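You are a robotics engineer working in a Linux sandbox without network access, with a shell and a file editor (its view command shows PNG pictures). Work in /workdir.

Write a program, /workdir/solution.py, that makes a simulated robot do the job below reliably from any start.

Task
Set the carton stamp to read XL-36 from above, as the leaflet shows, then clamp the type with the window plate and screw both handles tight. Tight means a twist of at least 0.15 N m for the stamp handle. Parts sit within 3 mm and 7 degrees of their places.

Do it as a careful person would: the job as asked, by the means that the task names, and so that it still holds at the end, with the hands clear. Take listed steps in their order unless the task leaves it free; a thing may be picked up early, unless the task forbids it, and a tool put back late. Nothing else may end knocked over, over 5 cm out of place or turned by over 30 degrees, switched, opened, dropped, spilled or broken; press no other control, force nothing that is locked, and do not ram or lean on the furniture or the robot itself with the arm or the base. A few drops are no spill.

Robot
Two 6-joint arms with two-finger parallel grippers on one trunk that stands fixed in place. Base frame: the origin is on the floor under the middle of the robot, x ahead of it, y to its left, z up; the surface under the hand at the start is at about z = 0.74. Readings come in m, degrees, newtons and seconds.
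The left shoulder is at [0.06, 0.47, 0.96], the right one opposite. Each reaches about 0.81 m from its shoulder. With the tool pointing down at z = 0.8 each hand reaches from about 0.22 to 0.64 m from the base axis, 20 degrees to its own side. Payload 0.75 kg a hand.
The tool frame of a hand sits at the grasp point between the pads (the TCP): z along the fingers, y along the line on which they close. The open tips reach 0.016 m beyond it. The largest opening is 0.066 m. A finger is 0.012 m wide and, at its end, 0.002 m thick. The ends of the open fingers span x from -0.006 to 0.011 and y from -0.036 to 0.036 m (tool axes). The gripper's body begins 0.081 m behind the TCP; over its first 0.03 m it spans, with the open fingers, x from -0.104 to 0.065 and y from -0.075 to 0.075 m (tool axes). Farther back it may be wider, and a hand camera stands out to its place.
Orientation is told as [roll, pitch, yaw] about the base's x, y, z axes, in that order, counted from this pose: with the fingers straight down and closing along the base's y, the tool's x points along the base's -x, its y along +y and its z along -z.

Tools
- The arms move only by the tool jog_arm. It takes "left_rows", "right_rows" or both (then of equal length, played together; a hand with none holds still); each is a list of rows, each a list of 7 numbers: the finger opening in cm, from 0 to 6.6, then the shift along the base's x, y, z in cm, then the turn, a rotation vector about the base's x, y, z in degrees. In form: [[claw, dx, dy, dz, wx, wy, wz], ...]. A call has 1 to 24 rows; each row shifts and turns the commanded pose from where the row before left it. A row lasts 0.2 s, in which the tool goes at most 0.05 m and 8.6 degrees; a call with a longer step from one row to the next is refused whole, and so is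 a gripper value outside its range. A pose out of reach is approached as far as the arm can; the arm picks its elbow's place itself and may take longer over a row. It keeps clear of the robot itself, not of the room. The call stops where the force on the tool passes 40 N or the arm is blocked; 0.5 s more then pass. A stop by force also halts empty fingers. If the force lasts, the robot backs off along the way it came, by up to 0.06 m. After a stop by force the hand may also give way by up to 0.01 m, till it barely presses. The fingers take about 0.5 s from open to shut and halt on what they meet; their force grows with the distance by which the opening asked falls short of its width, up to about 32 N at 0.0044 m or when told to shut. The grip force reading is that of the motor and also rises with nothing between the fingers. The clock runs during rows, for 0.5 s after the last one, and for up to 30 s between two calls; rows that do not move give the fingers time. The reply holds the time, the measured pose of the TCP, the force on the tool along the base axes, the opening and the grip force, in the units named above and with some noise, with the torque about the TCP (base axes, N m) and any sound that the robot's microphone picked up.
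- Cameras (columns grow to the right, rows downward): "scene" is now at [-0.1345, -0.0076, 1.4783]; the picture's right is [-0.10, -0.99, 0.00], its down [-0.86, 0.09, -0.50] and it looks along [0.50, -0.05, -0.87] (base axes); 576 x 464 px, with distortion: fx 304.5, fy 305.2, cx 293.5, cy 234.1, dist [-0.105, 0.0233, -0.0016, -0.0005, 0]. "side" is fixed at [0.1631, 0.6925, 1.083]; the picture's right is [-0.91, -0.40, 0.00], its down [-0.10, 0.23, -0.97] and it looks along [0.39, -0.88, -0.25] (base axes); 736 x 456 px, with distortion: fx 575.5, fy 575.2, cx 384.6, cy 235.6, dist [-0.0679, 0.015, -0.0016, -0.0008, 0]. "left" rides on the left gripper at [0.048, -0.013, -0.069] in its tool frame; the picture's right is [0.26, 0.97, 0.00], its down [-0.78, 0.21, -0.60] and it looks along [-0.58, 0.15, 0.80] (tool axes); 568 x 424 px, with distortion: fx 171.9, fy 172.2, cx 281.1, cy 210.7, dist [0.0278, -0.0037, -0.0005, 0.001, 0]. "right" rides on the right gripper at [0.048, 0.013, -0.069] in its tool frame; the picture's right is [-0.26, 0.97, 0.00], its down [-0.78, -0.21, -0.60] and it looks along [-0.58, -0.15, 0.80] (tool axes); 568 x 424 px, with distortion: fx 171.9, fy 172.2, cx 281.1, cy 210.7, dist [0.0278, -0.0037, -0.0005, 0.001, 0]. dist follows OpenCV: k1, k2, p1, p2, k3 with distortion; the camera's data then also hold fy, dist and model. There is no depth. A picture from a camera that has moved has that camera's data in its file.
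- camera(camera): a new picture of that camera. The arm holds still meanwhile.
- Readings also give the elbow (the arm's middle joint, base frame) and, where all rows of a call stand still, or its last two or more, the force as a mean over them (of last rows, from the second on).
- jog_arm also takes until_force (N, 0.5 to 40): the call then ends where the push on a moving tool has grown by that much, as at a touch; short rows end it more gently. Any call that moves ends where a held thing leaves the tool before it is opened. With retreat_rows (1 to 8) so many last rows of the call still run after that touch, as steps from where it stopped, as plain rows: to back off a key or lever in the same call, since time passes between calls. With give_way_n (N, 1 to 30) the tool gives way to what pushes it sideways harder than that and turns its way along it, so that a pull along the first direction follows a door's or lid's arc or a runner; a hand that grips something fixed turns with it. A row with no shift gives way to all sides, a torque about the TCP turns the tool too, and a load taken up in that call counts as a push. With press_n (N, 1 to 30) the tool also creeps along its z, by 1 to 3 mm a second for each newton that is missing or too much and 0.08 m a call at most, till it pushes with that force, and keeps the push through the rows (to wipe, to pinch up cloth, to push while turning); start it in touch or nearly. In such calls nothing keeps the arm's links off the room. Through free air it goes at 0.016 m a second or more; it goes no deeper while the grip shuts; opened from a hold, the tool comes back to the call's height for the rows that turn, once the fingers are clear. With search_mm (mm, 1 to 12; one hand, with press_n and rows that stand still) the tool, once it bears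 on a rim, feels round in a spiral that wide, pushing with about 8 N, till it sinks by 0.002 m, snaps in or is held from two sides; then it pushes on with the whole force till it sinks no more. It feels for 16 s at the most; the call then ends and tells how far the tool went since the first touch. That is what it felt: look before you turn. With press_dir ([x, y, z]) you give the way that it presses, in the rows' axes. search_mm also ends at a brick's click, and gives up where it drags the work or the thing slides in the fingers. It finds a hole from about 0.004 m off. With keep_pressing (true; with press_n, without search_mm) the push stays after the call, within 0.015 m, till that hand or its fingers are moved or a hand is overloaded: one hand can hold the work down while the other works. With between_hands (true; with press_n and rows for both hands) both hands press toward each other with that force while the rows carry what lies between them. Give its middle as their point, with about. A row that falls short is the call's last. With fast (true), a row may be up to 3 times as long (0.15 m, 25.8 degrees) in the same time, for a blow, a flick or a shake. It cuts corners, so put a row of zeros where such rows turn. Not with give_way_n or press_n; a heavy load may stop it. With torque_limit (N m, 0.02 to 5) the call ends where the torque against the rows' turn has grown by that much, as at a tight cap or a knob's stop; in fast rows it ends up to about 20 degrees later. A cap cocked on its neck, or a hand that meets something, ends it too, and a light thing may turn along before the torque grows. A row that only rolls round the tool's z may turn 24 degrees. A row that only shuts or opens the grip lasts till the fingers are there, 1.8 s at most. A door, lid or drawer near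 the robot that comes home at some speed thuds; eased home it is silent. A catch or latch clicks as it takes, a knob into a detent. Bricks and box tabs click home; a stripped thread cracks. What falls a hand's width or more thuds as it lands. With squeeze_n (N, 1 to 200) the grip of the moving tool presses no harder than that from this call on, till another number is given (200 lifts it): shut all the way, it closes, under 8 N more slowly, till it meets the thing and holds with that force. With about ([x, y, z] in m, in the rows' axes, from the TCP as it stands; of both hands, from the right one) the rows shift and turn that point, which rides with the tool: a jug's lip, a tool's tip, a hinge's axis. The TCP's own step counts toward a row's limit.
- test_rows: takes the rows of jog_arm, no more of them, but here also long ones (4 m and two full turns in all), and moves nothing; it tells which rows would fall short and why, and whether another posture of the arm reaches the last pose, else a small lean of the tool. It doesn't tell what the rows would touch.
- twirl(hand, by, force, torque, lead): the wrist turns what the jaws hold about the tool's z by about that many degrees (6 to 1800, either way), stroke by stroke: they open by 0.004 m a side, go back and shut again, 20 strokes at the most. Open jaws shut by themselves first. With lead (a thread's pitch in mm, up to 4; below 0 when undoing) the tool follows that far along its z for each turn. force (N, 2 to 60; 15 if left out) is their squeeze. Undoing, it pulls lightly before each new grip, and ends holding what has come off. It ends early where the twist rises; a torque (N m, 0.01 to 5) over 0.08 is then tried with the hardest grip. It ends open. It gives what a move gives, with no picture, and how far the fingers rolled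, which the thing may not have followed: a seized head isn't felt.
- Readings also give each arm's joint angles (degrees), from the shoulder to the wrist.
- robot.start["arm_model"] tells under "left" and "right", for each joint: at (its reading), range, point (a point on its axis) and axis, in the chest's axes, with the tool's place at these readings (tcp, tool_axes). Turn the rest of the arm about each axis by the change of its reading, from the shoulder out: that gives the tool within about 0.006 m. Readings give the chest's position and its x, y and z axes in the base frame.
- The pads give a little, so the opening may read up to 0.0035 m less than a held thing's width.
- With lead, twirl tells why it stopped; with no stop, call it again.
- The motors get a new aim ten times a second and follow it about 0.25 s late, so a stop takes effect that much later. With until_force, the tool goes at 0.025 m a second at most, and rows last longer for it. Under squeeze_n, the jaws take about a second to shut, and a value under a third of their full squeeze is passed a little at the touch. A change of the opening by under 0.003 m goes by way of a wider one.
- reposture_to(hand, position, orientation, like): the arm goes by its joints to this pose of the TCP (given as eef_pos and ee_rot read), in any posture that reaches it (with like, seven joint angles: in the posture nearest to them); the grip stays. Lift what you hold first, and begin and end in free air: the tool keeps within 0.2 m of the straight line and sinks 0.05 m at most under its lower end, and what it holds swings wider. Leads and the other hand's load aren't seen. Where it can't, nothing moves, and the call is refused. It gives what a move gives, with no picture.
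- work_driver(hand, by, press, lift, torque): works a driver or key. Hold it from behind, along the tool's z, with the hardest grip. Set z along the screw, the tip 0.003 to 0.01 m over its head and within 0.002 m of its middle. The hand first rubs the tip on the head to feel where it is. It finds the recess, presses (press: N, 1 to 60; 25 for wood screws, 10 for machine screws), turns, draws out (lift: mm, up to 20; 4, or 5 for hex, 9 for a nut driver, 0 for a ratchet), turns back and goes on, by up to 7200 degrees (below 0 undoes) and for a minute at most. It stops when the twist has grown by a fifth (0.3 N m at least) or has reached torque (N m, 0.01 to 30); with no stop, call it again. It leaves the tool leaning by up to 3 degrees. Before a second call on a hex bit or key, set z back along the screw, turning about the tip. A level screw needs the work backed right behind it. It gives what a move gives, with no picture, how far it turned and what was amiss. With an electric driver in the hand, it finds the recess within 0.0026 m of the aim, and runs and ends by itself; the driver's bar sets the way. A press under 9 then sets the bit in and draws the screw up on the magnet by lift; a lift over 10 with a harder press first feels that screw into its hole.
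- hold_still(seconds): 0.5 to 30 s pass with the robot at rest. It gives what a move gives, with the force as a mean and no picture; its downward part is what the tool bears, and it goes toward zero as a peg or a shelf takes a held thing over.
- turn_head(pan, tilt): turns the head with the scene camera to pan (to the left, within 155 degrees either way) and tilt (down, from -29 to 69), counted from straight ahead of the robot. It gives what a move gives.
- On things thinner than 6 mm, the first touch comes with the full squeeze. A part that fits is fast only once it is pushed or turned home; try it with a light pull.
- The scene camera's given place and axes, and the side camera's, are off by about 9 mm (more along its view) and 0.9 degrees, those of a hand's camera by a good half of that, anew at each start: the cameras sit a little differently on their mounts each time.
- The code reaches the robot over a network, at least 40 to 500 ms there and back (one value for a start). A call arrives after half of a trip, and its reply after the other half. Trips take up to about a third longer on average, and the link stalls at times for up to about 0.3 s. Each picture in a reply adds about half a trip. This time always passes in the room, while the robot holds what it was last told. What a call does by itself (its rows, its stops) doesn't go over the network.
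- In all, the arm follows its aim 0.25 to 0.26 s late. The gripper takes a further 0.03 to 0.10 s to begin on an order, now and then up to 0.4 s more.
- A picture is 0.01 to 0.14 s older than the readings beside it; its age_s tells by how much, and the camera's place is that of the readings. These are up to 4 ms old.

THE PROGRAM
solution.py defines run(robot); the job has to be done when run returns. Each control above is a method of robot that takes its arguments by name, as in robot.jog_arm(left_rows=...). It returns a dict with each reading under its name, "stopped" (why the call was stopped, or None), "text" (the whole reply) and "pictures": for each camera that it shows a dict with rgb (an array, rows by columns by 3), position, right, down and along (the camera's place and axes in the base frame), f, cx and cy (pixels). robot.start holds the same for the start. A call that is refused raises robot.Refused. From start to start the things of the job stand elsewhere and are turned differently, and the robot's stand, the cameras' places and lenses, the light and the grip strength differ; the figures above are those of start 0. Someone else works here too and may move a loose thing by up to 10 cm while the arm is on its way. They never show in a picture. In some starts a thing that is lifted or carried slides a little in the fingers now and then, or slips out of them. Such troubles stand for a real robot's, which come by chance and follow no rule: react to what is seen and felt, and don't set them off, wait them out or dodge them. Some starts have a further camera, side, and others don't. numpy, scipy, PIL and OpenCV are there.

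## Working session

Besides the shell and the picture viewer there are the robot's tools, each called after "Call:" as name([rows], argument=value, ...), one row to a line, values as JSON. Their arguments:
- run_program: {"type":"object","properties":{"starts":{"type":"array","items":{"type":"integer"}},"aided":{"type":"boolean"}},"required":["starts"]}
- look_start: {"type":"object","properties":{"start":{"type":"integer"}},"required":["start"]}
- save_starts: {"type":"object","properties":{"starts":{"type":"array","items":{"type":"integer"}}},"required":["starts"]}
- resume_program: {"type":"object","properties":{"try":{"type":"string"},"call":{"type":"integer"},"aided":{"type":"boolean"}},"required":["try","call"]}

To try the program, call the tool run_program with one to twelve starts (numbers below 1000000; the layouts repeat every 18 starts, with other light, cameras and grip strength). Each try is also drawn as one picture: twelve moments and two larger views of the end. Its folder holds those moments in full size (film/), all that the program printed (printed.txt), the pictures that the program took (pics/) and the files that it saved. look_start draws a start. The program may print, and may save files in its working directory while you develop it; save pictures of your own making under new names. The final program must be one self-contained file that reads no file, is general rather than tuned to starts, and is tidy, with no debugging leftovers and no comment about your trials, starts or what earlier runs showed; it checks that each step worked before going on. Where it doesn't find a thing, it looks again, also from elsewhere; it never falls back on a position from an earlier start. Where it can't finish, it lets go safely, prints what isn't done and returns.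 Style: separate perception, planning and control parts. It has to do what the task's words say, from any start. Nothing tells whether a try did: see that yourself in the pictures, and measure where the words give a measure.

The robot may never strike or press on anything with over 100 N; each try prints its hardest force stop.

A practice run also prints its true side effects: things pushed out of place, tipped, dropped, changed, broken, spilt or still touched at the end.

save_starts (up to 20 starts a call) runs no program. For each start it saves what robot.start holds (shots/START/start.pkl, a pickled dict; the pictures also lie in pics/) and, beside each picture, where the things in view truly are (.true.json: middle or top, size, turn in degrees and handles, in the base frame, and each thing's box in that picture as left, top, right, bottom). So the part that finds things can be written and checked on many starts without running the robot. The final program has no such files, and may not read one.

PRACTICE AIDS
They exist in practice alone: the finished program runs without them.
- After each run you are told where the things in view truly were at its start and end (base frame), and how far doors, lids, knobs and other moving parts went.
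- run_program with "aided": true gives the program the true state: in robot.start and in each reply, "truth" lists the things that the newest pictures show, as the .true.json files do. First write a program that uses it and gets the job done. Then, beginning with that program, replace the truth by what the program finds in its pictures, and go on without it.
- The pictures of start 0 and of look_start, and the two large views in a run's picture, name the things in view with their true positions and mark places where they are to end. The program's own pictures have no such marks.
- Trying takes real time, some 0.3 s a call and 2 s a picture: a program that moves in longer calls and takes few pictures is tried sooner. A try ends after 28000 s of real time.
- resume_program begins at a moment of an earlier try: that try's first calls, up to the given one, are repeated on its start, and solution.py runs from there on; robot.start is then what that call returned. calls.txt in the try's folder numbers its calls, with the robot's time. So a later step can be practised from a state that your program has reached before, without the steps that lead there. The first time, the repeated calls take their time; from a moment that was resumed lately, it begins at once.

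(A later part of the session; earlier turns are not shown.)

```bash
cd /workdir; cat src/c_vision.py
```

```text
# ======================================================================================
# Perception: pictures, outline fitting and the calibration of the arms
# ======================================================================================

def sample(image, pixels):
    """The image at fractional pixels."""
    flat = pixels.reshape(-1, 2).astype(np.float32)
    grid = np.resize(flat, (len(flat) // 512 + 1, 512, 2))
    values = cv2.remap(image, grid, None, cv2.INTER_LINEAR, borderMode=cv2.BORDER_REPLICATE)
    return values.reshape((-1,) + image.shape[2:])[:len(flat)].reshape(
        pixels.shape[:-1] + image.shape[2:])


def correlation(a, b):
    a, b = a - a.mean(), b - b.mean()
    return float((a * b).sum() / (np.sqrt((a * a).sum() * (b * b).sum()) + 1e-9))


class View:
    """A picture together with the lens and the pose of its camera."""

    def __init__(self, picture):
        self.image = np.asarray(picture["rgb"], np.float32)
        self.size = np.array(self.image.shape[1::-1])
        self.focal = np.array([picture["f"], picture.get("fy", picture["f"])])
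        self.centre = np.array([picture["cx"], picture["cy"]])
        self.distortion = np.array(picture.get("dist", np.zeros(5)), float)
        left, _, right = np.linalg.svd(np.array([picture[key] for key in ("right", "down", "along")]))
        self.stated = shift(picture["position"])
        self.stated[:3, :3] = (left @ right).T
        self.pose = self.stated
        self.free = np.ones(self.image.shape[:2], np.uint8)
        self.grey = self.image.mean(-1) + 5
        red, blue = self.image[..., 0], self.image[..., 2]
        self.warmth = cv2.GaussianBlur((red - blue) / (self.image.sum(-1) + 30), (0, 0), 1)

    @property
    def eye(self):
        return self.pose[:3, 3]

    def local(self, points):
        return (points - self.eye) @ self.pose[:3, :3]

    def lens(self, local):
        """Pixels of points given in the camera's frame."""
        depth = np.maximum(local[..., 2], 1e-3)
        x, y = local[..., 0] / depth, local[..., 1] / depth
        k1, k2, p1, p2, k3 = self.distortion
        square = np.minimum(x * x + y * y, 5.0)
        stretch = 1 + square * (k1 + square * (k2 + square * k3))
        return np.stack([x * stretch + 2 * p1 * x * y + p2 * (square + 2 * x * x),
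                         y * stretch + 2 * p2 * x * y + p1 * (square + 2 * y * y)],
                        -1) * self.focal + self.centre

    def project(self, points):
        return self.lens(self.local(points))

    def shows(self, points, past_fingers=True):
        """Whether each point lies in the picture and, if asked, clear of the fingers."""
        local = self.local(points)
        pixels = self.lens(local)
        inside = (local[..., 2] > 0.01) & ((pixels > 3) & (pixels < self.size - 4)).all(-1)
        index = np.clip(pixels + 0.5, 0, self.size - 1).astype(int)
        return inside & (self.free[index[..., 1], index[..., 0]] > 0) if past_fingers else inside

    def on_level(self, pixels, height):
        """Where the lines of sight through the pixels meet a level plane."""
        matrix = np.array([[self.focal[0], 0, self.centre[0]], [0, self.focal[1], self.centre[1]],
                           [0, 0, 1]])
        flat = cv2.undistortPoints(np.array(pixels, float, order="C").reshape(-1, 1, 2), matrix, self.distortion)
        rays = np.c_[flat[:, 0], np.ones(len(flat))] @ self.pose[:3, :3].T
        return self.eye + rays * ((height - self.eye[2]) / np.minimum(rays[:, 2:], -1e-3))

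    def paint(self, mask, piece, rim):
        """Clears the mask where a convex piece, given in the camera's frame, is seen."""
        if (piece[:, 2] > 0).any():
            corners = cv2.convexHull(np.clip(self.lens(piece), -4000, 4000).round().astype(np.int32))
            cv2.fillConvexPoly(mask, corners, 0)
            cv2.polylines(mask, [corners], True, 0, 2 * rim + 1)

    def cover(self, pieces):
        """Marks the pixels of the fingers, given in the camera's frame, as not free."""
        for piece in pieces:
            self.paint(self.free, piece, 2)

    def find_edges(self, points, steps, brighter, reach):
        """Looks across an expected outline for edges; gives their pixels, normals and weights."""
        pixels = self.project(points)
        along = self.project(points + steps / 2) - self.project(points - steps / 2)
        spacing = np.linalg.norm(along, axis=1)
        along = unit(along)
        normals = along[:, ::-1] * (-1, 1)
        polarity = np.sign(((self.project(points + brighter * 1e-4) - pixels) * normals).sum(1))
        offsets = np.arange(-reach - 1, reach + 1.01, 0.5)
        profiles = sample(self.image, pixels[:, None, None] + normals[:, None, None] * offsets[:, None, None]
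                          + along[:, None, None] * np.array([[-0.8], [0], [0.8]])).mean(2)
        change = profiles[:, 2:] - profiles[:, :-2]
        contrast = np.where(polarity[:, None] == 0, np.linalg.norm(change, axis=-1),
                            change.sum(-1) * polarity[:, None] / np.sqrt(3))
        before, middle, after = contrast[:, :-2], contrast[:, 1:-1], contrast[:, 2:]
        offsets = offsets[2:-2]
        merit = (np.clip(middle, 0, 60) * ((middle > before) & (middle >= after))
                 * np.exp(-0.5 * (offsets / (0.8 * reach)) ** 2))
        best = np.arange(len(points)), merit.argmax(1)
        bend = np.minimum(before[best] - 2 * middle[best] + after[best], -1e-6)
        found = offsets[best[1]] + np.clip(0.25 * (before[best] - after[best]) / bend, -0.5, 0.5)
        strength = np.clip((middle[best] - 4) / 20, 0, 1) * (merit[best] > 0)
        return pixels + normals * found[:, None], normals, strength, np.minimum(spacing / 3, 1)


class Fit:
    """A shape's pose, refined until its outline lies on the edges of some pictures.

    It is held to the likeliest pose, or else to its first one, by the spreads at the pivot.
    """

    PIXEL_NOISE = 0.6

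    def __init__(self, shape, pose, views, spread, reaches, screens=(), pivot=None, likeliest=None):
        self.pose, self.start = pose, pose if likeliest is None else likeliest
        self.pivot = pose[:3, 3].copy() if pivot is None else pivot
        self.stiffness = np.diag(spread ** -2.0) if np.ndim(spread) == 1 else np.linalg.inv(spread)
        self.information = np.zeros((6, 6))
        self.matched = self.expected = self.share = 0.0
        for reach in reaches:
            matches = [self._match(shape, view, reach, screens) for view in views]
            matches = [match for match in matches if match]
            if not matches:
                return
            for _ in range(3):
                self._improve(matches, reach)

    def _match(self, shape, view, reach, screens):
        eye = carry(invert(self.pose), view.eye)
        outline = shape.outline(eye)
        outline = outline[view.shows(carry(self.pose, outline.points))]
        outline = outline[~screened(shape.solids, eye, outline.points)]
        outline = outline[~screened(screens, view.eye, carry(self.pose, outline.points))]
        if len(outline.points) < 6:
            return None
        rotation = self.pose[:3, :3].T
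        return (view, outline.points) + view.find_edges(
            carry(self.pose, outline.points), outline.steps @ rotation, outline.brighter @ rotation, reach)

    def _improve(self, matches, reach):
        information, pull = np.zeros((6, 6)), np.zeros(6)
        self.matched = self.expected = 0.0
        for view, points, edges, normals, strength, density in matches:
            points = carry(self.pose, points)
            local = view.local(points)
            misses = ((view.lens(local) - edges) * normals).sum(1)
            slope = normals * view.focal / local[:, 2:]
            slope = np.c_[slope, -(slope * local[:, :2]).sum(1) / local[:, 2]] @ view.pose[:3, :3].T
            slope = np.c_[slope, np.cross(points - self.pivot, slope)]
            weights = strength * density / (1 + (misses / (0.3 * reach)) ** 2) ** 2 / self.PIXEL_NOISE ** 2
            information += slope.T @ (slope * weights[:, None])
            pull += slope.T @ (weights * misses)
            self.matched += density[(abs(misses) < 0.8) & (strength > 0.2)].sum()
            self.expected += density.sum()
        pull += self.stiffness @ gap(self.pose, self.start, self.pivot)
        self.pose = nudge(self.pose, -np.linalg.solve(information + self.stiffness, pull), self.pivot)
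        self.information, self.share = information, self.matched / self.expected


def colour_chart():
    """Points on and round the board, and how warm the colour at each of them is."""
    around = np.mgrid[-0.2:0.19:0.014, -0.31:0.31:0.014, 0:1].reshape(3, -1).T
    around = around[(abs(around[:, :2]) > (0.045, 0.11)).any(1)]
    frame = np.mgrid[-0.045:0.046:0.006, -0.108:0.11:0.006, 0.017:1].reshape(3, -1).T
    blue = (abs(frame[:, :2]) < (0.027, 0.09)).all(1) & (abs(frame[:, :2]) > (0.0105, 0.047)).any(1)
    return np.vstack([around, frame]), np.r_[BOARD.covers(around), np.where(blue, -2.0, 1.0)]


def align_by_colour(view, doubt, count):
    """Poses, within the doubt round that of a view, that put the board's colours into place."""
    points, warmth = colour_chart()
    start, root, draws = view.pose, np.linalg.cholesky(doubt), np.random.default_rng(0)

    def disagreement(step):
        view.pose = nudge(start, root @ step)
        seen = view.shows(points)
        if seen.sum() < 50:
            return 1
        return 0.002 * step @ step - correlation(sample(view.warmth, view.project(points[seen])), warmth[seen])

    best = np.zeros((count, 6))
    for width in (1.3, 0.5, 0.2):
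        steps = np.vstack([best, np.repeat(best, 300 // count, 0) + width * draws.normal(size=(300, 6))])
        best = np.array(sorted(steps, key=disagreement)[:count])
    view.pose = start
    return [nudge(start, root @ step) for step in best]


def find_board(view):
    """The board's pose in the base frame, from a view that shows all of it; or None.

    The view is given its pose in the board frame.
    """
    cell, top = 3 * MM, TABLE_HEIGHT + BOARD_THICKNESS + FRAME_TOP
    grid = np.moveaxis(np.mgrid[0.15:0.8:cell, -0.55:0.55:cell, top:1][..., 0], 0, -1)
    plan = sample(view.warmth, view.project(grid))
    patch = np.moveaxis(np.mgrid[-36:37, -36:37, 0:1][..., 0], 0, -1) * cell
    finds = []
    for yaw in np.arange(-75, 76, 3) * DEG:
        inside = abs(carry(spin(Z, -yaw), patch)[..., :2])
        blue = (inside < (0.027, 0.09)).all(-1) & (inside > (0.0105, 0.047)).any(-1)
        scores = cv2.matchTemplate(plan, -blue.astype(np.float32), cv2.TM_CCOEFF)
        row, column = np.unravel_index(scores.argmax(), scores.shape)
        finds.append((scores.max() / blue.sum(), yaw, tuple(grid[row + 36, column + 36])))
    _, yaw, middle = max(finds)
    board = shift(middle - FRAME_TOP * Z) @ spin(Z, yaw)
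    fit = Fit(BOARD, board, [view], spreads(15, (1, 1, 3)), (4, 3, 2, 1.5))
    if fit.share < 0.3 or fit.matched < 50:
        return None
    middle = view.on_level(view.project(fit.pose[:3, 3]), top - FRAME_TOP)[0]
    view.pose = invert(fit.pose) @ view.stated
    return shift(middle) @ spin(Z, np.arctan2(fit.pose[1, 0], fit.pose[0, 0]))


class Calibration:
    """Where a hand and its camera truly are, given what the arm's joints read.

    Its errors are the zeros of the six joints, the pose of the shoulder and that of the camera
    on the hand. They are fitted to all camera poses that pictures of the board have given.
    """

    DOUBT = np.r_[np.array([1, 1, 1, 4, 4, 4]) * DEG, spreads((20, 20, 8), (0.6, 0.6, 1.5)), spreads(7, 0.5)]
    SCATTER = spreads(0.2, 0.04)

    def __init__(self, chain, shoulder, mount):
        self.chain, self.nominal_shoulder, self.nominal_mount = chain, shoulder, mount
        self.sightings, self.seen_mount = [], None
        self.covariance = np.diag(self.DOUBT ** 2)
        self._adopt(np.zeros(18))

    def _adopt(self, errors):
        self.errors, self.zeros = errors, errors[:6]
        self.shoulder = nudge(self.nominal_shoulder, errors[6:12])
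        self.mount = nudge(self.nominal_mount, errors[12:])

    def tool(self, joints):
        return self.shoulder @ self.chain.tool(joints + self.zeros)

    def joints(self, tool):
        return self.chain.joints(invert(self.shoulder) @ tool) - self.zeros

    def jacobian(self, joints, point):
        return self.chain.jacobian(joints + self.zeros, point, self.shoulder)

    def _camera(self, joints):
        """The camera's pose and how it changes with each error."""
        tool = self.tool(joints)
        camera = tool @ self.mount
        slope = np.zeros((6, 18))
        slope[:, :6] = self.jacobian(joints, self.mount[:3, 3])
        slope[:, 6:12] = np.eye(6)
        slope[:3, 9:12] = np.cross(np.eye(3), camera[:3, 3] - self.shoulder[:3, 3]).T
        slope[:3, 12:15] = slope[3:, 15:] = tool[:3, :3]
        return camera, slope

    def _refit(self):
        for _ in range(2):
            information = np.diag(self.DOUBT ** -2.0)
            pull = -information @ self.errors
            for joints, seen, weight in self.sightings:
                camera, slope = self._camera(joints)
                miss = gap(seen, camera)
                weight = weight / (1 + miss @ weight @ miss / 60) if len(self.sightings) > 3 else weight
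                information += slope.T @ weight @ slope
                pull += slope.T @ weight @ miss
            if self.seen_mount:
                seen, weight = self.seen_mount
                information[12:, 12:] += weight
                pull[12:] += weight @ gap(seen, self.mount)
            self.covariance = np.linalg.inv(information)
            self._adopt(self.errors + self.covariance @ pull)

    def learn_mount(self, views, opening):
        """Finds the camera's pose on the hand from the edges of the empty fingers."""
        fingers, contrast = Fingertips(opening), 0
        edges, shifts = fingers.edges[::3], np.mgrid[-17:18, -17:18, -17:18].reshape(3, -1).T * MM
        for view in views:
            view.pose = self.nominal_mount
            outside, inside = (sample(view.grey, view.project(edges.points + side * edges.brighter + shifts[:, None]))
                               for side in both(-0.8 * MM))
            contrast += np.clip(np.log(outside / inside), -0.2, 0.7).sum(1)
        fit = Fit(fingers, shift(shifts[contrast.argmax()]), views, spreads(7, 0.5), (3, 2, 1.5), (),
                  views[0].eye, np.eye(4))
        if fit.share > 0.7:
            self.seen_mount = invert(fit.pose) @ self.nominal_mount, blurred(fit.information, spreads(0.3, 0.3))
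            self._refit()
        return self.seen_mount is not None

    def forget(self, joints):
        """Drops what was learnt from the picture taken in this posture."""
        self.sightings = [sighting for sighting in self.sightings if sighting[0] is not joints]
        self._refit()

    def locate(self, view, joints, screens):
        """Gives a hand camera's view its true pose and learns from it; tells if that worked."""
        camera, slope = self._camera(joints)
        doubt = 2 * slope @ self.covariance @ slope.T + np.diag(spreads(1, 0.2) ** 2)
        view.pose = camera
        fit = Fit(BOARD, np.eye(4), [view], doubt, (3, 3, 2, 1.5), screens, view.eye)
        if len(self.sightings) < 3 or (fit.share < 0.65 and fit.expected > 200):
            doubt = doubt + np.diag(spreads(4, 1) ** 2)
            fit = max([fit] + [Fit(BOARD, camera @ invert(guess), [view], 2 * doubt, (6, 4, 3, 3, 2, 1.5),
                                   screens, view.eye, np.eye(4))
                               for guess in [camera] + align_by_colour(view, doubt, 10)],
                      key=lambda fit: fit.matched)
        if fit.share < 0.55 or fit.matched < (25 if len(self.sightings) > 2 else 120):
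            return False
        view.pose = invert(fit.pose) @ camera
        self.sightings.append((joints, view.pose, blurred(fit.information, self.SCATTER)))
        self._refit()
        return True


def blurred(information, scatter):
    """The information that is left when an independent scatter is added."""
    return information @ np.linalg.inv(np.eye(6) + np.diag(scatter ** 2) @ information)
```

```bash
cd /workdir; cat src/d_parts.py src/e_motion.py
```

```text
# ======================================================================================
# Perception: finding the parts
# ======================================================================================

NEAR = 0.2


class Part:
    """A loose part as last seen; its range is the distance from which that was."""

    def __init__(self, shape, pose, seen_from=np.inf):
        self.shape, self.pose, self.range = shape, pose, seen_from
        self.inspected = self.visited = False

    @property
    def centre(self):
        return carry(self.pose, self.shape.centre)

    @property
    def pieces(self):
        return [carry(self.pose, piece) for piece in self.shape.pieces]

    @property
    def stands(self):
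        return self.pose[2, 2] > np.cos(12 * DEG)


def sinking(shape, pose):
    """How deep a part in this pose would lie in what supports it; negative if it floats."""
    points = carry(pose, shape.skin)
    points -= 2.5 * MM * unit((points - carry(pose, shape.centre)) * (1, 1, 0))
    return (BOARD.support(points) - points[:, 2]).max()


def backdrop(tones, mask, blur):
    """The prevailing colour round each pixel among those of the mask."""
    size = tones.shape[1::-1]
    small = (size[0] // 4, size[1] // 4)
    tones = cv2.resize(tones, small, interpolation=cv2.INTER_AREA)
    mask = cv2.resize(mask.astype(np.float32), small, interpolation=cv2.INTER_AREA) > 0.99
    level = np.median(tones[mask], axis=0) if mask.any() else np.zeros(3)
    for tolerance in (0.4, 0.2, 0.15):
        miss = tones - level
        oddness = (miss.mean(-1) / tolerance) ** 2 + (3 * (miss[..., 0] - miss[..., 2]) / tolerance) ** 2
        weights = (mask / (1 + oddness) ** 2).astype(np.float32)
        level = level + (cv2.GaussianBlur((miss * weights[..., None]).astype(np.float32), (0, 0), blur / 4)
                         / (cv2.GaussianBlur(weights, (0, 0), blur / 4)[..., None] + 0.01))
    return cv2.resize(level.astype(np.float32), size)


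class Evidence:
    """How much each spot of a view looks like a type, a handle or the plate, from -1 to 1.

    The maps belong to a camera in the same place that looks straight down. Colours are judged
    against the board or the table round them; spots that show known things count 0.
    """

    SIZE, FOCAL = 640, 160

    def __init__(self, view, known, screens):
        self.view, self.screens = view, screens
        self.plan = View({"rgb": np.zeros((self.SIZE, self.SIZE, 3)), "f": self.FOCAL, "cx": self.SIZE / 2,
                          "cy": self.SIZE / 2, "position": view.eye, "right": -Y, "down": -X, "along": -Z})
        rows, columns = (self.SIZE / 2 - np.mgrid[:self.SIZE, :self.SIZE]) / self.FOCAL
        floor = view.eye + view.eye[2] * np.dstack([rows, columns, 0 * rows - 1])
        self.plan.free = (view.shows(floor) & BOARD.near(floor)).astype(np.uint8)
        self.plan.free[[0, -1]] = self.plan.free[:, [0, -1]] = 0
        for piece in known:
            self.plan.paint(self.plan.free, self.plan.local(piece), 2)
        tones = np.log(cv2.GaussianBlur(sample(view.image, view.project(floor)), (0, 0), 0.7) + 3)
        on_board, blur = BOARD.covers(floor), self.FOCAL * 0.04 / max(view.eye[2], 0.1)
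        contrast = tones - sum(mask[..., None] * backdrop(tones, mask * self.plan.free, blur)
                               for mask in (on_board, ~on_board))
        red, green, blue = np.moveaxis(contrast, -1, 0)
        light = contrast.mean(-1)
        unlike_frame = (np.where(on_board, 0.8, 0.55) - blue + red) / 0.12
        ramps = {"dark": [(-light - 0.3) / 0.15, unlike_frame,
                          (blue - red - np.where(on_board, 0.11, 0.08)) / 0.06 + (-light - 0.8).clip(0) / 0.12],
                 "orange": [(red - blue - np.where(on_board, 0.1, 0.3)) / 0.06,
                            (red - green - np.where(on_board, 0.035, 0.1)) / 0.025],
                 "grey": [np.where(on_board, blue - red - 0.2, light - 0.25) / 0.08, (light + 0.35) / 0.1,
                          unlike_frame]}
        self.maps = {colour: (np.min(ramp, 0).clip(-1, 1) * self.plan.free).astype(np.float32)
                     for colour, ramp in ramps.items()}
        for piece in BOARD.wooden:
            self.plan.paint(self.maps["orange"], self.plan.local(piece), 2)
        self.patches = {colour: image.clip(0) for colour, image in self.maps.items()}

    def _pixels(self, points):
        offsets = points - self.plan.eye
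        return self.SIZE / 2 + self.FOCAL * offsets[..., 1::-1] / np.minimum(offsets[..., 2:], -0.02)

    def _scale(self, point):
        """Pixels to a metre at the height of the point."""
        return self.FOCAL / max(self.plan.eye[2] - point[2], 0.02)

    def _stamp(self, shape, pose):
        """The look of a part, 1 on its body and -1 on its sign, and the pixel of its middle."""
        outlines = [self._pixels(carry(pose, piece)) for piece in shape.seen_pieces]
        corner = np.floor(np.vstack(outlines).min(0)) - 1
        size = (np.vstack(outlines).max(0) - corner).astype(int) + 3
        fine = np.full(2 * size[::-1], 100, np.uint8)

        def fixed(pixels):
            return (16 * (2 * (pixels - corner) + 0.5)).astype(np.int32)

        for outline in outlines:
            cv2.fillConvexPoly(fine, cv2.convexHull(fixed(outline)), 200, shift=4)
        top = carry(pose, TYPE_TOP * Z)
        if shape.strokes and unit(self.plan.eye - top) @ pose[:3, 2] > 0.15:
            thickness = 2 * shape.STROKE * self._scale(top) * np.sqrt((self.plan.eye - top) @ pose[:3, 2]
                                                                      / (self.plan.eye - top)[2])
            cv2.polylines(fine, [fixed(self._pixels(carry(pose, stroke))) for stroke in shape.strokes],
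                          False, 0, max(1, round(thickness - 1)), shift=4)
        stamp = cv2.resize(fine, tuple(size), interpolation=cv2.INTER_AREA).astype(np.float32) / 100 - 1
        return stamp, corner + (size - 1) / 2

    def _slide(self, shape, pose, reach):
        """The best agreement that a level shift within the reach gives, and the shifted pose."""
        stamp, middle = self._stamp(shape, pose)
        centre = carry(pose, shape.centre)
        steps = round(reach * self._scale(centre))
        window = cv2.getRectSubPix(self.maps[shape.colour], tuple(np.add(stamp.shape[::-1], 2 * steps)), tuple(middle))
        _, agreement, _, (column, row) = cv2.minMaxLoc(cv2.matchTemplate(window, stamp, cv2.TM_CCORR))
        return agreement, shift(np.array([steps - row, steps - column, 0]) / self._scale(centre)) @ pose

    def rate(self, shape, pose):
        """The agreement with a part, the same as a share, and the share of the part that is in sight."""
        stamp, middle = self._stamp(shape, pose)
        colours = cv2.getRectSubPix(self.maps[shape.colour], stamp.shape[::-1], tuple(middle))
        agreement, seen = (stamp * colours).sum(), abs(stamp)[colours != 0].sum()
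        return agreement, agreement / (seen + 1), seen / (abs(stamp).sum() + 1)

    def erase(self, pieces):
        """Leaves the spots of these pieces out from now on."""
        for piece in pieces:
            for image in (*self.maps.values(), *self.patches.values()):
                self.plan.paint(image, self.plan.local(piece), 3)

    def pass_over(self, colour, spot):
        """Leaves a spot out of the search for further patches."""
        cv2.circle(self.patches[colour], self._pixels(spot).astype(int), round(16 * MM * self._scale(spot)), 0, -1)

    def blob(self, colour):
        """The place of the largest patch of a colour that is left; or None."""
        height = 0.012
        spread = 7 * MM * self._scale(height * Z)
        _, strength, _, pixel = cv2.minMaxLoc(cv2.GaussianBlur(self.patches[colour], (0, 0), spread))
        return self.plan.on_level(pixel, height)[0] if strength > 0.4 else None

    def confirm(self, shape, pose):
        """The merit of a part that rests near this pose, 0 if it is not there, and its fitted pose."""
        fit = Fit(shape, pose, [self.view], spreads((4, 4, 0.3), (0.3, 0.3, 8)), (3, 2, 1.5), self.screens,
                  carry(pose, shape.centre))
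        agreement, share, in_sight = self.rate(shape, fit.pose)
        sound = (share > 0.3 and in_sight > 0.3 and fit.share > (0.6 if shape is PLATE else 0.42)
                 and abs(sinking(shape, fit.pose)) < 3 * MM)
        return sound * agreement * fit.share ** 2, fit.pose

    def recognise(self, shapes, standing, spot):
        """The part that explains a patch best, or None; the standing shapes are not tried lying."""
        guesses, reach = [], 80 * MM if PLATE in shapes else 16 * MM
        for level in np.unique(BOARD.support(spot + np.mgrid[-4:5, -4:5, 0:1].reshape(3, -1).T * reach / 4)):
            foot = self.plan.on_level(self._pixels(spot), level + 0.012)[0] - 0.012 * Z
            for shape in shapes:
                for rest, yaws in zip(shape.rests[:1 if shape in standing else None], shape.yaws):
                    agreement, pose = max((self._slide(shape, shift(foot) @ spin(Z, yaw) @ rest, reach)
                                           for yaw in yaws), key=lambda guess: guess[0])
                    if sinking(shape, pose) > -3 * MM:
                        guesses.append((agreement, shape, pose))
        most = max([guess[0] for guess in guesses], default=0)
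        finds = [self.confirm(shape, pose) + (shape,) for agreement, shape, pose in guesses
                 if agreement > 0.4 * most > 0]
        merit, pose, shape = max(finds, key=lambda find: find[0], default=(0, None, None))
        return Part(shape, pose, np.linalg.norm(self.view.eye - carry(pose, shape.centre))) if merit else None


def find_held(shape, pose, pads, view, screens):
    """The fit of a part that was last at this pose between the pads and may have slid; or None."""
    axes = np.kron(np.eye(2), pads[:3, :3])

    def fit(step, spread):
        return Fit(shape, nudge(pose, axes @ step, pads[:3, 3]), [view], axes @ np.diag(spread ** 2) @ axes.T,
                   (4, 3, 2, 1.5), screens, pads[:3, 3], pose)

    still = fit(np.zeros(6), spreads(1, 1))
    shifts, turns = ((0,), (0,)) if still.share > 0.85 else ((0,) + both(5 * MM), (0,) + both(14 * DEG))
    slid = max((fit(np.array([x, 0, z, 0, turn, 0]), spreads((5, 1, 5), (4, 12, 6)))
                for x in shifts for z in shifts for turn in turns), key=lambda fit: fit.matched)
    best = slid if slid.matched > 1.06 * still.matched else still
    trace("held", shape.name, "%.2f/%d %.2f/%d" % (still.share, still.matched, slid.share, slid.matched), axes.T @ gap(still.pose, pose, pads[:3, 3]) / spreads(1, 1), axes.T @ gap(slid.pose, pose, pads[:3, 3]) / spreads(1, 1), best is slid)
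    return best if best.share > 0.5 else None


def find_seated(part, view, screens):
    """The fit of a part that was last at its pose in the stamp; or None."""
    fits = [Fit(part.shape, shift(step * Y) @ part.pose, [view], spreads((1.5, 3, 1.5), 3), (4, 3, 2, 1.5), screens,
                part.centre, part.pose) for step in (0,) + both(3 * MM)]
    best = max(fits, key=lambda fit: fit.matched)
    trace("seated", part.shape.name, "%.2f/%d" % (best.share, best.matched), best.pose[:3, 3] / MM, gap(best.pose, part.pose)[3:] / DEG)
    return best if best.share > 0.5 and best.matched > 12 else None


class Site:
    """What is known of the parts: those that are loose and those that sit in the stamp."""

    def __init__(self, board):
        self.fixed = np.concatenate([BOARD.solids, BOARD.surroundings, placed(ROOM, invert(board))])
        self.loose, self.seated = [], []

    def solids(self, without=None):
        return np.concatenate([self.fixed] + [placed(part.shape.bulk, part.pose)
                                              for part in self.loose + self.seated if part is not without])

    def screens(self, parts):
        return np.concatenate([BOARD.solids] + [placed(part.shape.solids, part.pose) for part in parts])

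    def update(self, view, held=()):
        """Checks the loose parts that a view shows and adds those that are new in it."""
        masked = self.seated + list(held)
        evidence = Evidence(view, BOARD.lookalikes + [piece for part in masked for piece in part.pieces],
                            self.screens(masked))
        doubtful = []
        for part in sorted(self.loose, key=lambda part: np.linalg.norm(part.centre - view.eye)):
            distance, in_sight = np.linalg.norm(part.centre - view.eye), evidence.rate(part.shape, part.pose)[2]
            if in_sight > 0.3 and distance < max(1.3 * part.range, 0.3):
                merit, pose = evidence.confirm(part.shape, part.pose)
                if not merit or (distance < 0.8 * part.range > 0.8 * NEAR):
                    doubtful.append((part, in_sight))
                    continue
                if distance < max(1.3 * part.range, NEAR):
                    part.pose, part.range = pose, min(part.range, distance)
            evidence.erase(part.pieces)
        found = self._discover(evidence, [part for part, _ in doubtful])
        for part, in_sight in doubtful:
            replaced = any(np.linalg.norm(new.centre - part.centre) < 14 * MM for new in found)
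            _, share, left = evidence.rate(part.shape, part.pose)
            if replaced or (share < 0 and left > 0.25) or any(new.shape is part.shape is PLATE for new in found):
                self.loose.remove(part)
        self.loose += found

    def _discover(self, evidence, doubtful):
        sure = [part for part in self.loose + self.seated if part not in doubtful]
        standing = SPARES + [part.shape for part in sure if part.stands and part.inspected and part.shape in TYPES]
        found = []
        for shapes in (TYPES + SPARES, [HANDLE], [PLATE]):
            for _ in range(0 if any(part.shape is PLATE is shapes[0] for part in sure) else 8):
                spot = evidence.blob(shapes[0].colour)
                if spot is None:
                    break
                part = evidence.recognise(shapes, standing, spot)
                if part and all(np.linalg.norm(part.centre - other.centre) > 11 * MM for other in sure + found):
                    found.append(part)
                    evidence.erase(part.pieces)
                evidence.pass_over(shapes[0].colour, spot)
        return found
# ======================================================================================
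# Planning: reach, clearance, viewpoints and routes
# ======================================================================================

LOWEST_JOINTS = np.array([-120, -60, 28, -165, 12, -168]) * DEG
HIGHEST_JOINTS = np.array([120, 69, 150, 165, 123, 168]) * DEG
TRAVEL_HEIGHT = 66 * MM
DOWN = spin(Y, np.pi)


def leaning(azimuth, tilt, roll):
    """The tool pointing down with its wrist leaning to the azimuth; roll 0 puts its camera low."""
    return spin(Z, azimuth + np.pi) @ spin(Y, -tilt) @ DOWN @ spin(Z, roll)


def strain(joints):
    """How awkward postures are: 0 when easy, 1 at a joint's limit, infinite beyond."""
    room = np.minimum(joints - LOWEST_JOINTS, HIGHEST_JOINTS - joints)
    easy = np.array([10, 8, 18, 20, 15, 15]) * DEG
    return np.where(room.min(-1) < 0, np.inf, (np.clip(1 - room / easy, 0, 1) ** 2).max(-1))


def passable(path):
    """Whether the postures keep near the joints' limits and follow each other without a leap."""
    beyond = np.maximum(LOWEST_JOINTS - path, path - HIGHEST_JOINTS)
    return (beyond < np.maximum(beyond[0], 0) + 6 * DEG).all() and (abs(np.diff(path, axis=0)) < 40 * DEG).all()


def effort(start, joints):
    """Roughly the seconds that it takes to go from one posture to others."""
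    return (abs(joints - start) * (3.5, 3.5, 2, 1.6, 1.6, 1.6)).max(-1)


def nearby(solids, points, margin):
    """The solids that may come within the margin of the points."""
    corners = np.array(list(itertools.product(*zip(points.min(0), points.max(0)))))
    heights = corners @ solids[..., :3].reshape(-1, 3).T + solids[..., 3].ravel()
    return solids[heights.min(0).reshape(solids.shape[:2]).max(-1) < margin]


def clearance(solids, points, margins=0.0, enough=0.025):
    """The smallest gap between the solids and points with margins round them."""
    margins, smallest = np.broadcast_to(margins, len(points)), enough
    low = points[:, 2] < TRAVEL_HEIGHT
    for chosen in (low, ~low):
        near = nearby(solids, points[chosen], enough) if chosen.any() else ()
        if len(near):
            smallest = min(smallest, (distances(near, points[chosen]).min(-1) - margins[chosen]).min())
    return smallest


def viewpoint(arm, solids, target, distance, sideways=None):
    """A tool pose from which the hand's camera sees the target well; or None.

    The camera looks down at it or, given a level direction, aslant from that side.
    """
    azimuths, tilts, rolls, ranges = np.array(list(itertools.product(
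        np.arange(0, 360, 20) * DEG, np.arange(5, 66, 12) * DEG, np.arange(0, 360, 30) * DEG,
        distance * np.array([1, 1.25, 1.6])))).T
    tools = leaning(azimuths, tilts, rolls)
    sight = tools[:, :3, :3] @ unit(np.array([-0.12, -0.05 * arm.chain.sign, 1]))
    tools[:, :3, 3] = target - sight * ranges[:, None] - tools[:, :3, :3] @ arm.calibration.mount[:3, 3]
    joints = arm.calibration.joints(tools)
    wanted = -Z if sideways is None else -unit(sideways + Z)
    costs = (3 * strain(joints) + 0.5 * effort(arm.joints, joints) + 25 * (1 - sight @ wanted)
             + 8 * (ranges / distance - 1))
    skin = arm.hand.skin(WIDEST_OPENING)
    for index in np.argsort(costs)[:300]:
        points = carry(tools[index], skin)
        if (np.isfinite(costs[index]) and points[:, 2].min() > TRAVEL_HEIGHT - 6 * MM
                and clearance(solids, points) > 0.02):
            return tools[index]
    return None


def straight(arm, start, goal, point=np.zeros(3)):
    """Postures that take a point of the tool along a line while the tool turns evenly."""
    pivot = carry(start, point)
    step = gap(goal, start, pivot)
    count = 2 + int(max(np.linalg.norm(step[:3]) / (5 * MM), np.linalg.norm(step[3:]) / (2 * DEG)))
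    return arm.calibration.joints(np.array([nudge(start, share * step, pivot)
                                            for share in np.linspace(0, 1, count)]))


def lifting(arm, goal):
    """Postures straight up to a goal, as nearly as the joints' limits allow."""
    return np.clip(straight(arm, arm.tool, goal), np.minimum(LOWEST_JOINTS - 4 * DEG, arm.joints),
                   np.maximum(HIGHEST_JOINTS + 2 * DEG, arm.joints))


def hovering(arm, tool, load=np.zeros((0, 3))):
    """The tool pose, raised until the hand and its load are at the height for travelling."""
    lowest = carry(tool, np.vstack([arm.hand.skin(0), load]))[:, 2].min()
    return shift(max(TRAVEL_HEIGHT - lowest, 0) * Z) @ tool


def route(arm, solids, goal, load):
    """Postures that lift the hand and its load (points in the tool frame), cross over, go down."""
    skin = np.vstack([arm.hand.skin(WIDEST_OPENING), load])

    def raised(joints, height):
        tools = arm.calibration.tool(joints)
        lowest = carry(tools, skin)[..., 2].min(-1)
        lifted = arm.calibration.joints(shift(np.maximum(height - lowest, 0)[..., None] * Z) @ tools)
        return np.clip(joints + wrap(lifted - joints), LOWEST_JOINTS - 4 * DEG, HIGHEST_JOINTS + 2 * DEG)

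    end = arm.calibration.joints(goal)
    for height, drawn_in in itertools.product(TRAVEL_HEIGHT + np.array([0, 0.045, 0.09]), (0, 1, 2)):
        first, last = raised(arm.joints, height), raised(end, height)
        shares = np.linspace(0, 1, 6 + int(8 * effort(first, last)))[:, None]
        bow = drawn_in * np.sin(np.pi * shares) * np.array([0, -14, 18, 0, 0, 0]) * DEG
        across = raised(first + shares * (last - first) + bow, height)
        gaps = [clearance(solids, carry(tool, skin)) for tool in arm.calibration.tool(across)]
        if min(gaps) >= min(12 * MM, gaps[0] - MM, gaps[-1] - MM):
            return np.vstack([straight(arm, arm.tool, arm.calibration.tool(first)), across,
                              straight(arm, arm.calibration.tool(last), goal)])
    raise Trouble(f"no clear way for the {arm.name} hand")


def paced(chain, path, speed):
    """One posture to a row along the path, with a gentle start and stop."""
    if not passable(path):
        raise Trouble("a move is out of the arm's reach")
    tools = chain.tool(path)
    shifts = np.linalg.norm(np.diff(tools[:, :3, 3], axis=0), axis=1)
    turns = Rotation.from_matrix(tools[1:, :3, :3] @ np.swapaxes(tools[:-1, :3, :3], 1, 2)).magnitude()
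    progress = np.r_[0, np.cumsum(np.maximum(shifts / (0.2 * speed), turns / (7.6 * DEG)) + 1e-9)]
    count = int(np.ceil(progress[-1] + 0.9))
    paces = np.minimum(np.minimum(np.arange(count), np.arange(count)[::-1]) * 0.5 + 0.5, 1)
    marks = np.cumsum(paces) / paces.sum() * progress[-1]
    return np.array([np.interp(marks, progress, joint) for joint in path.T]).T
```

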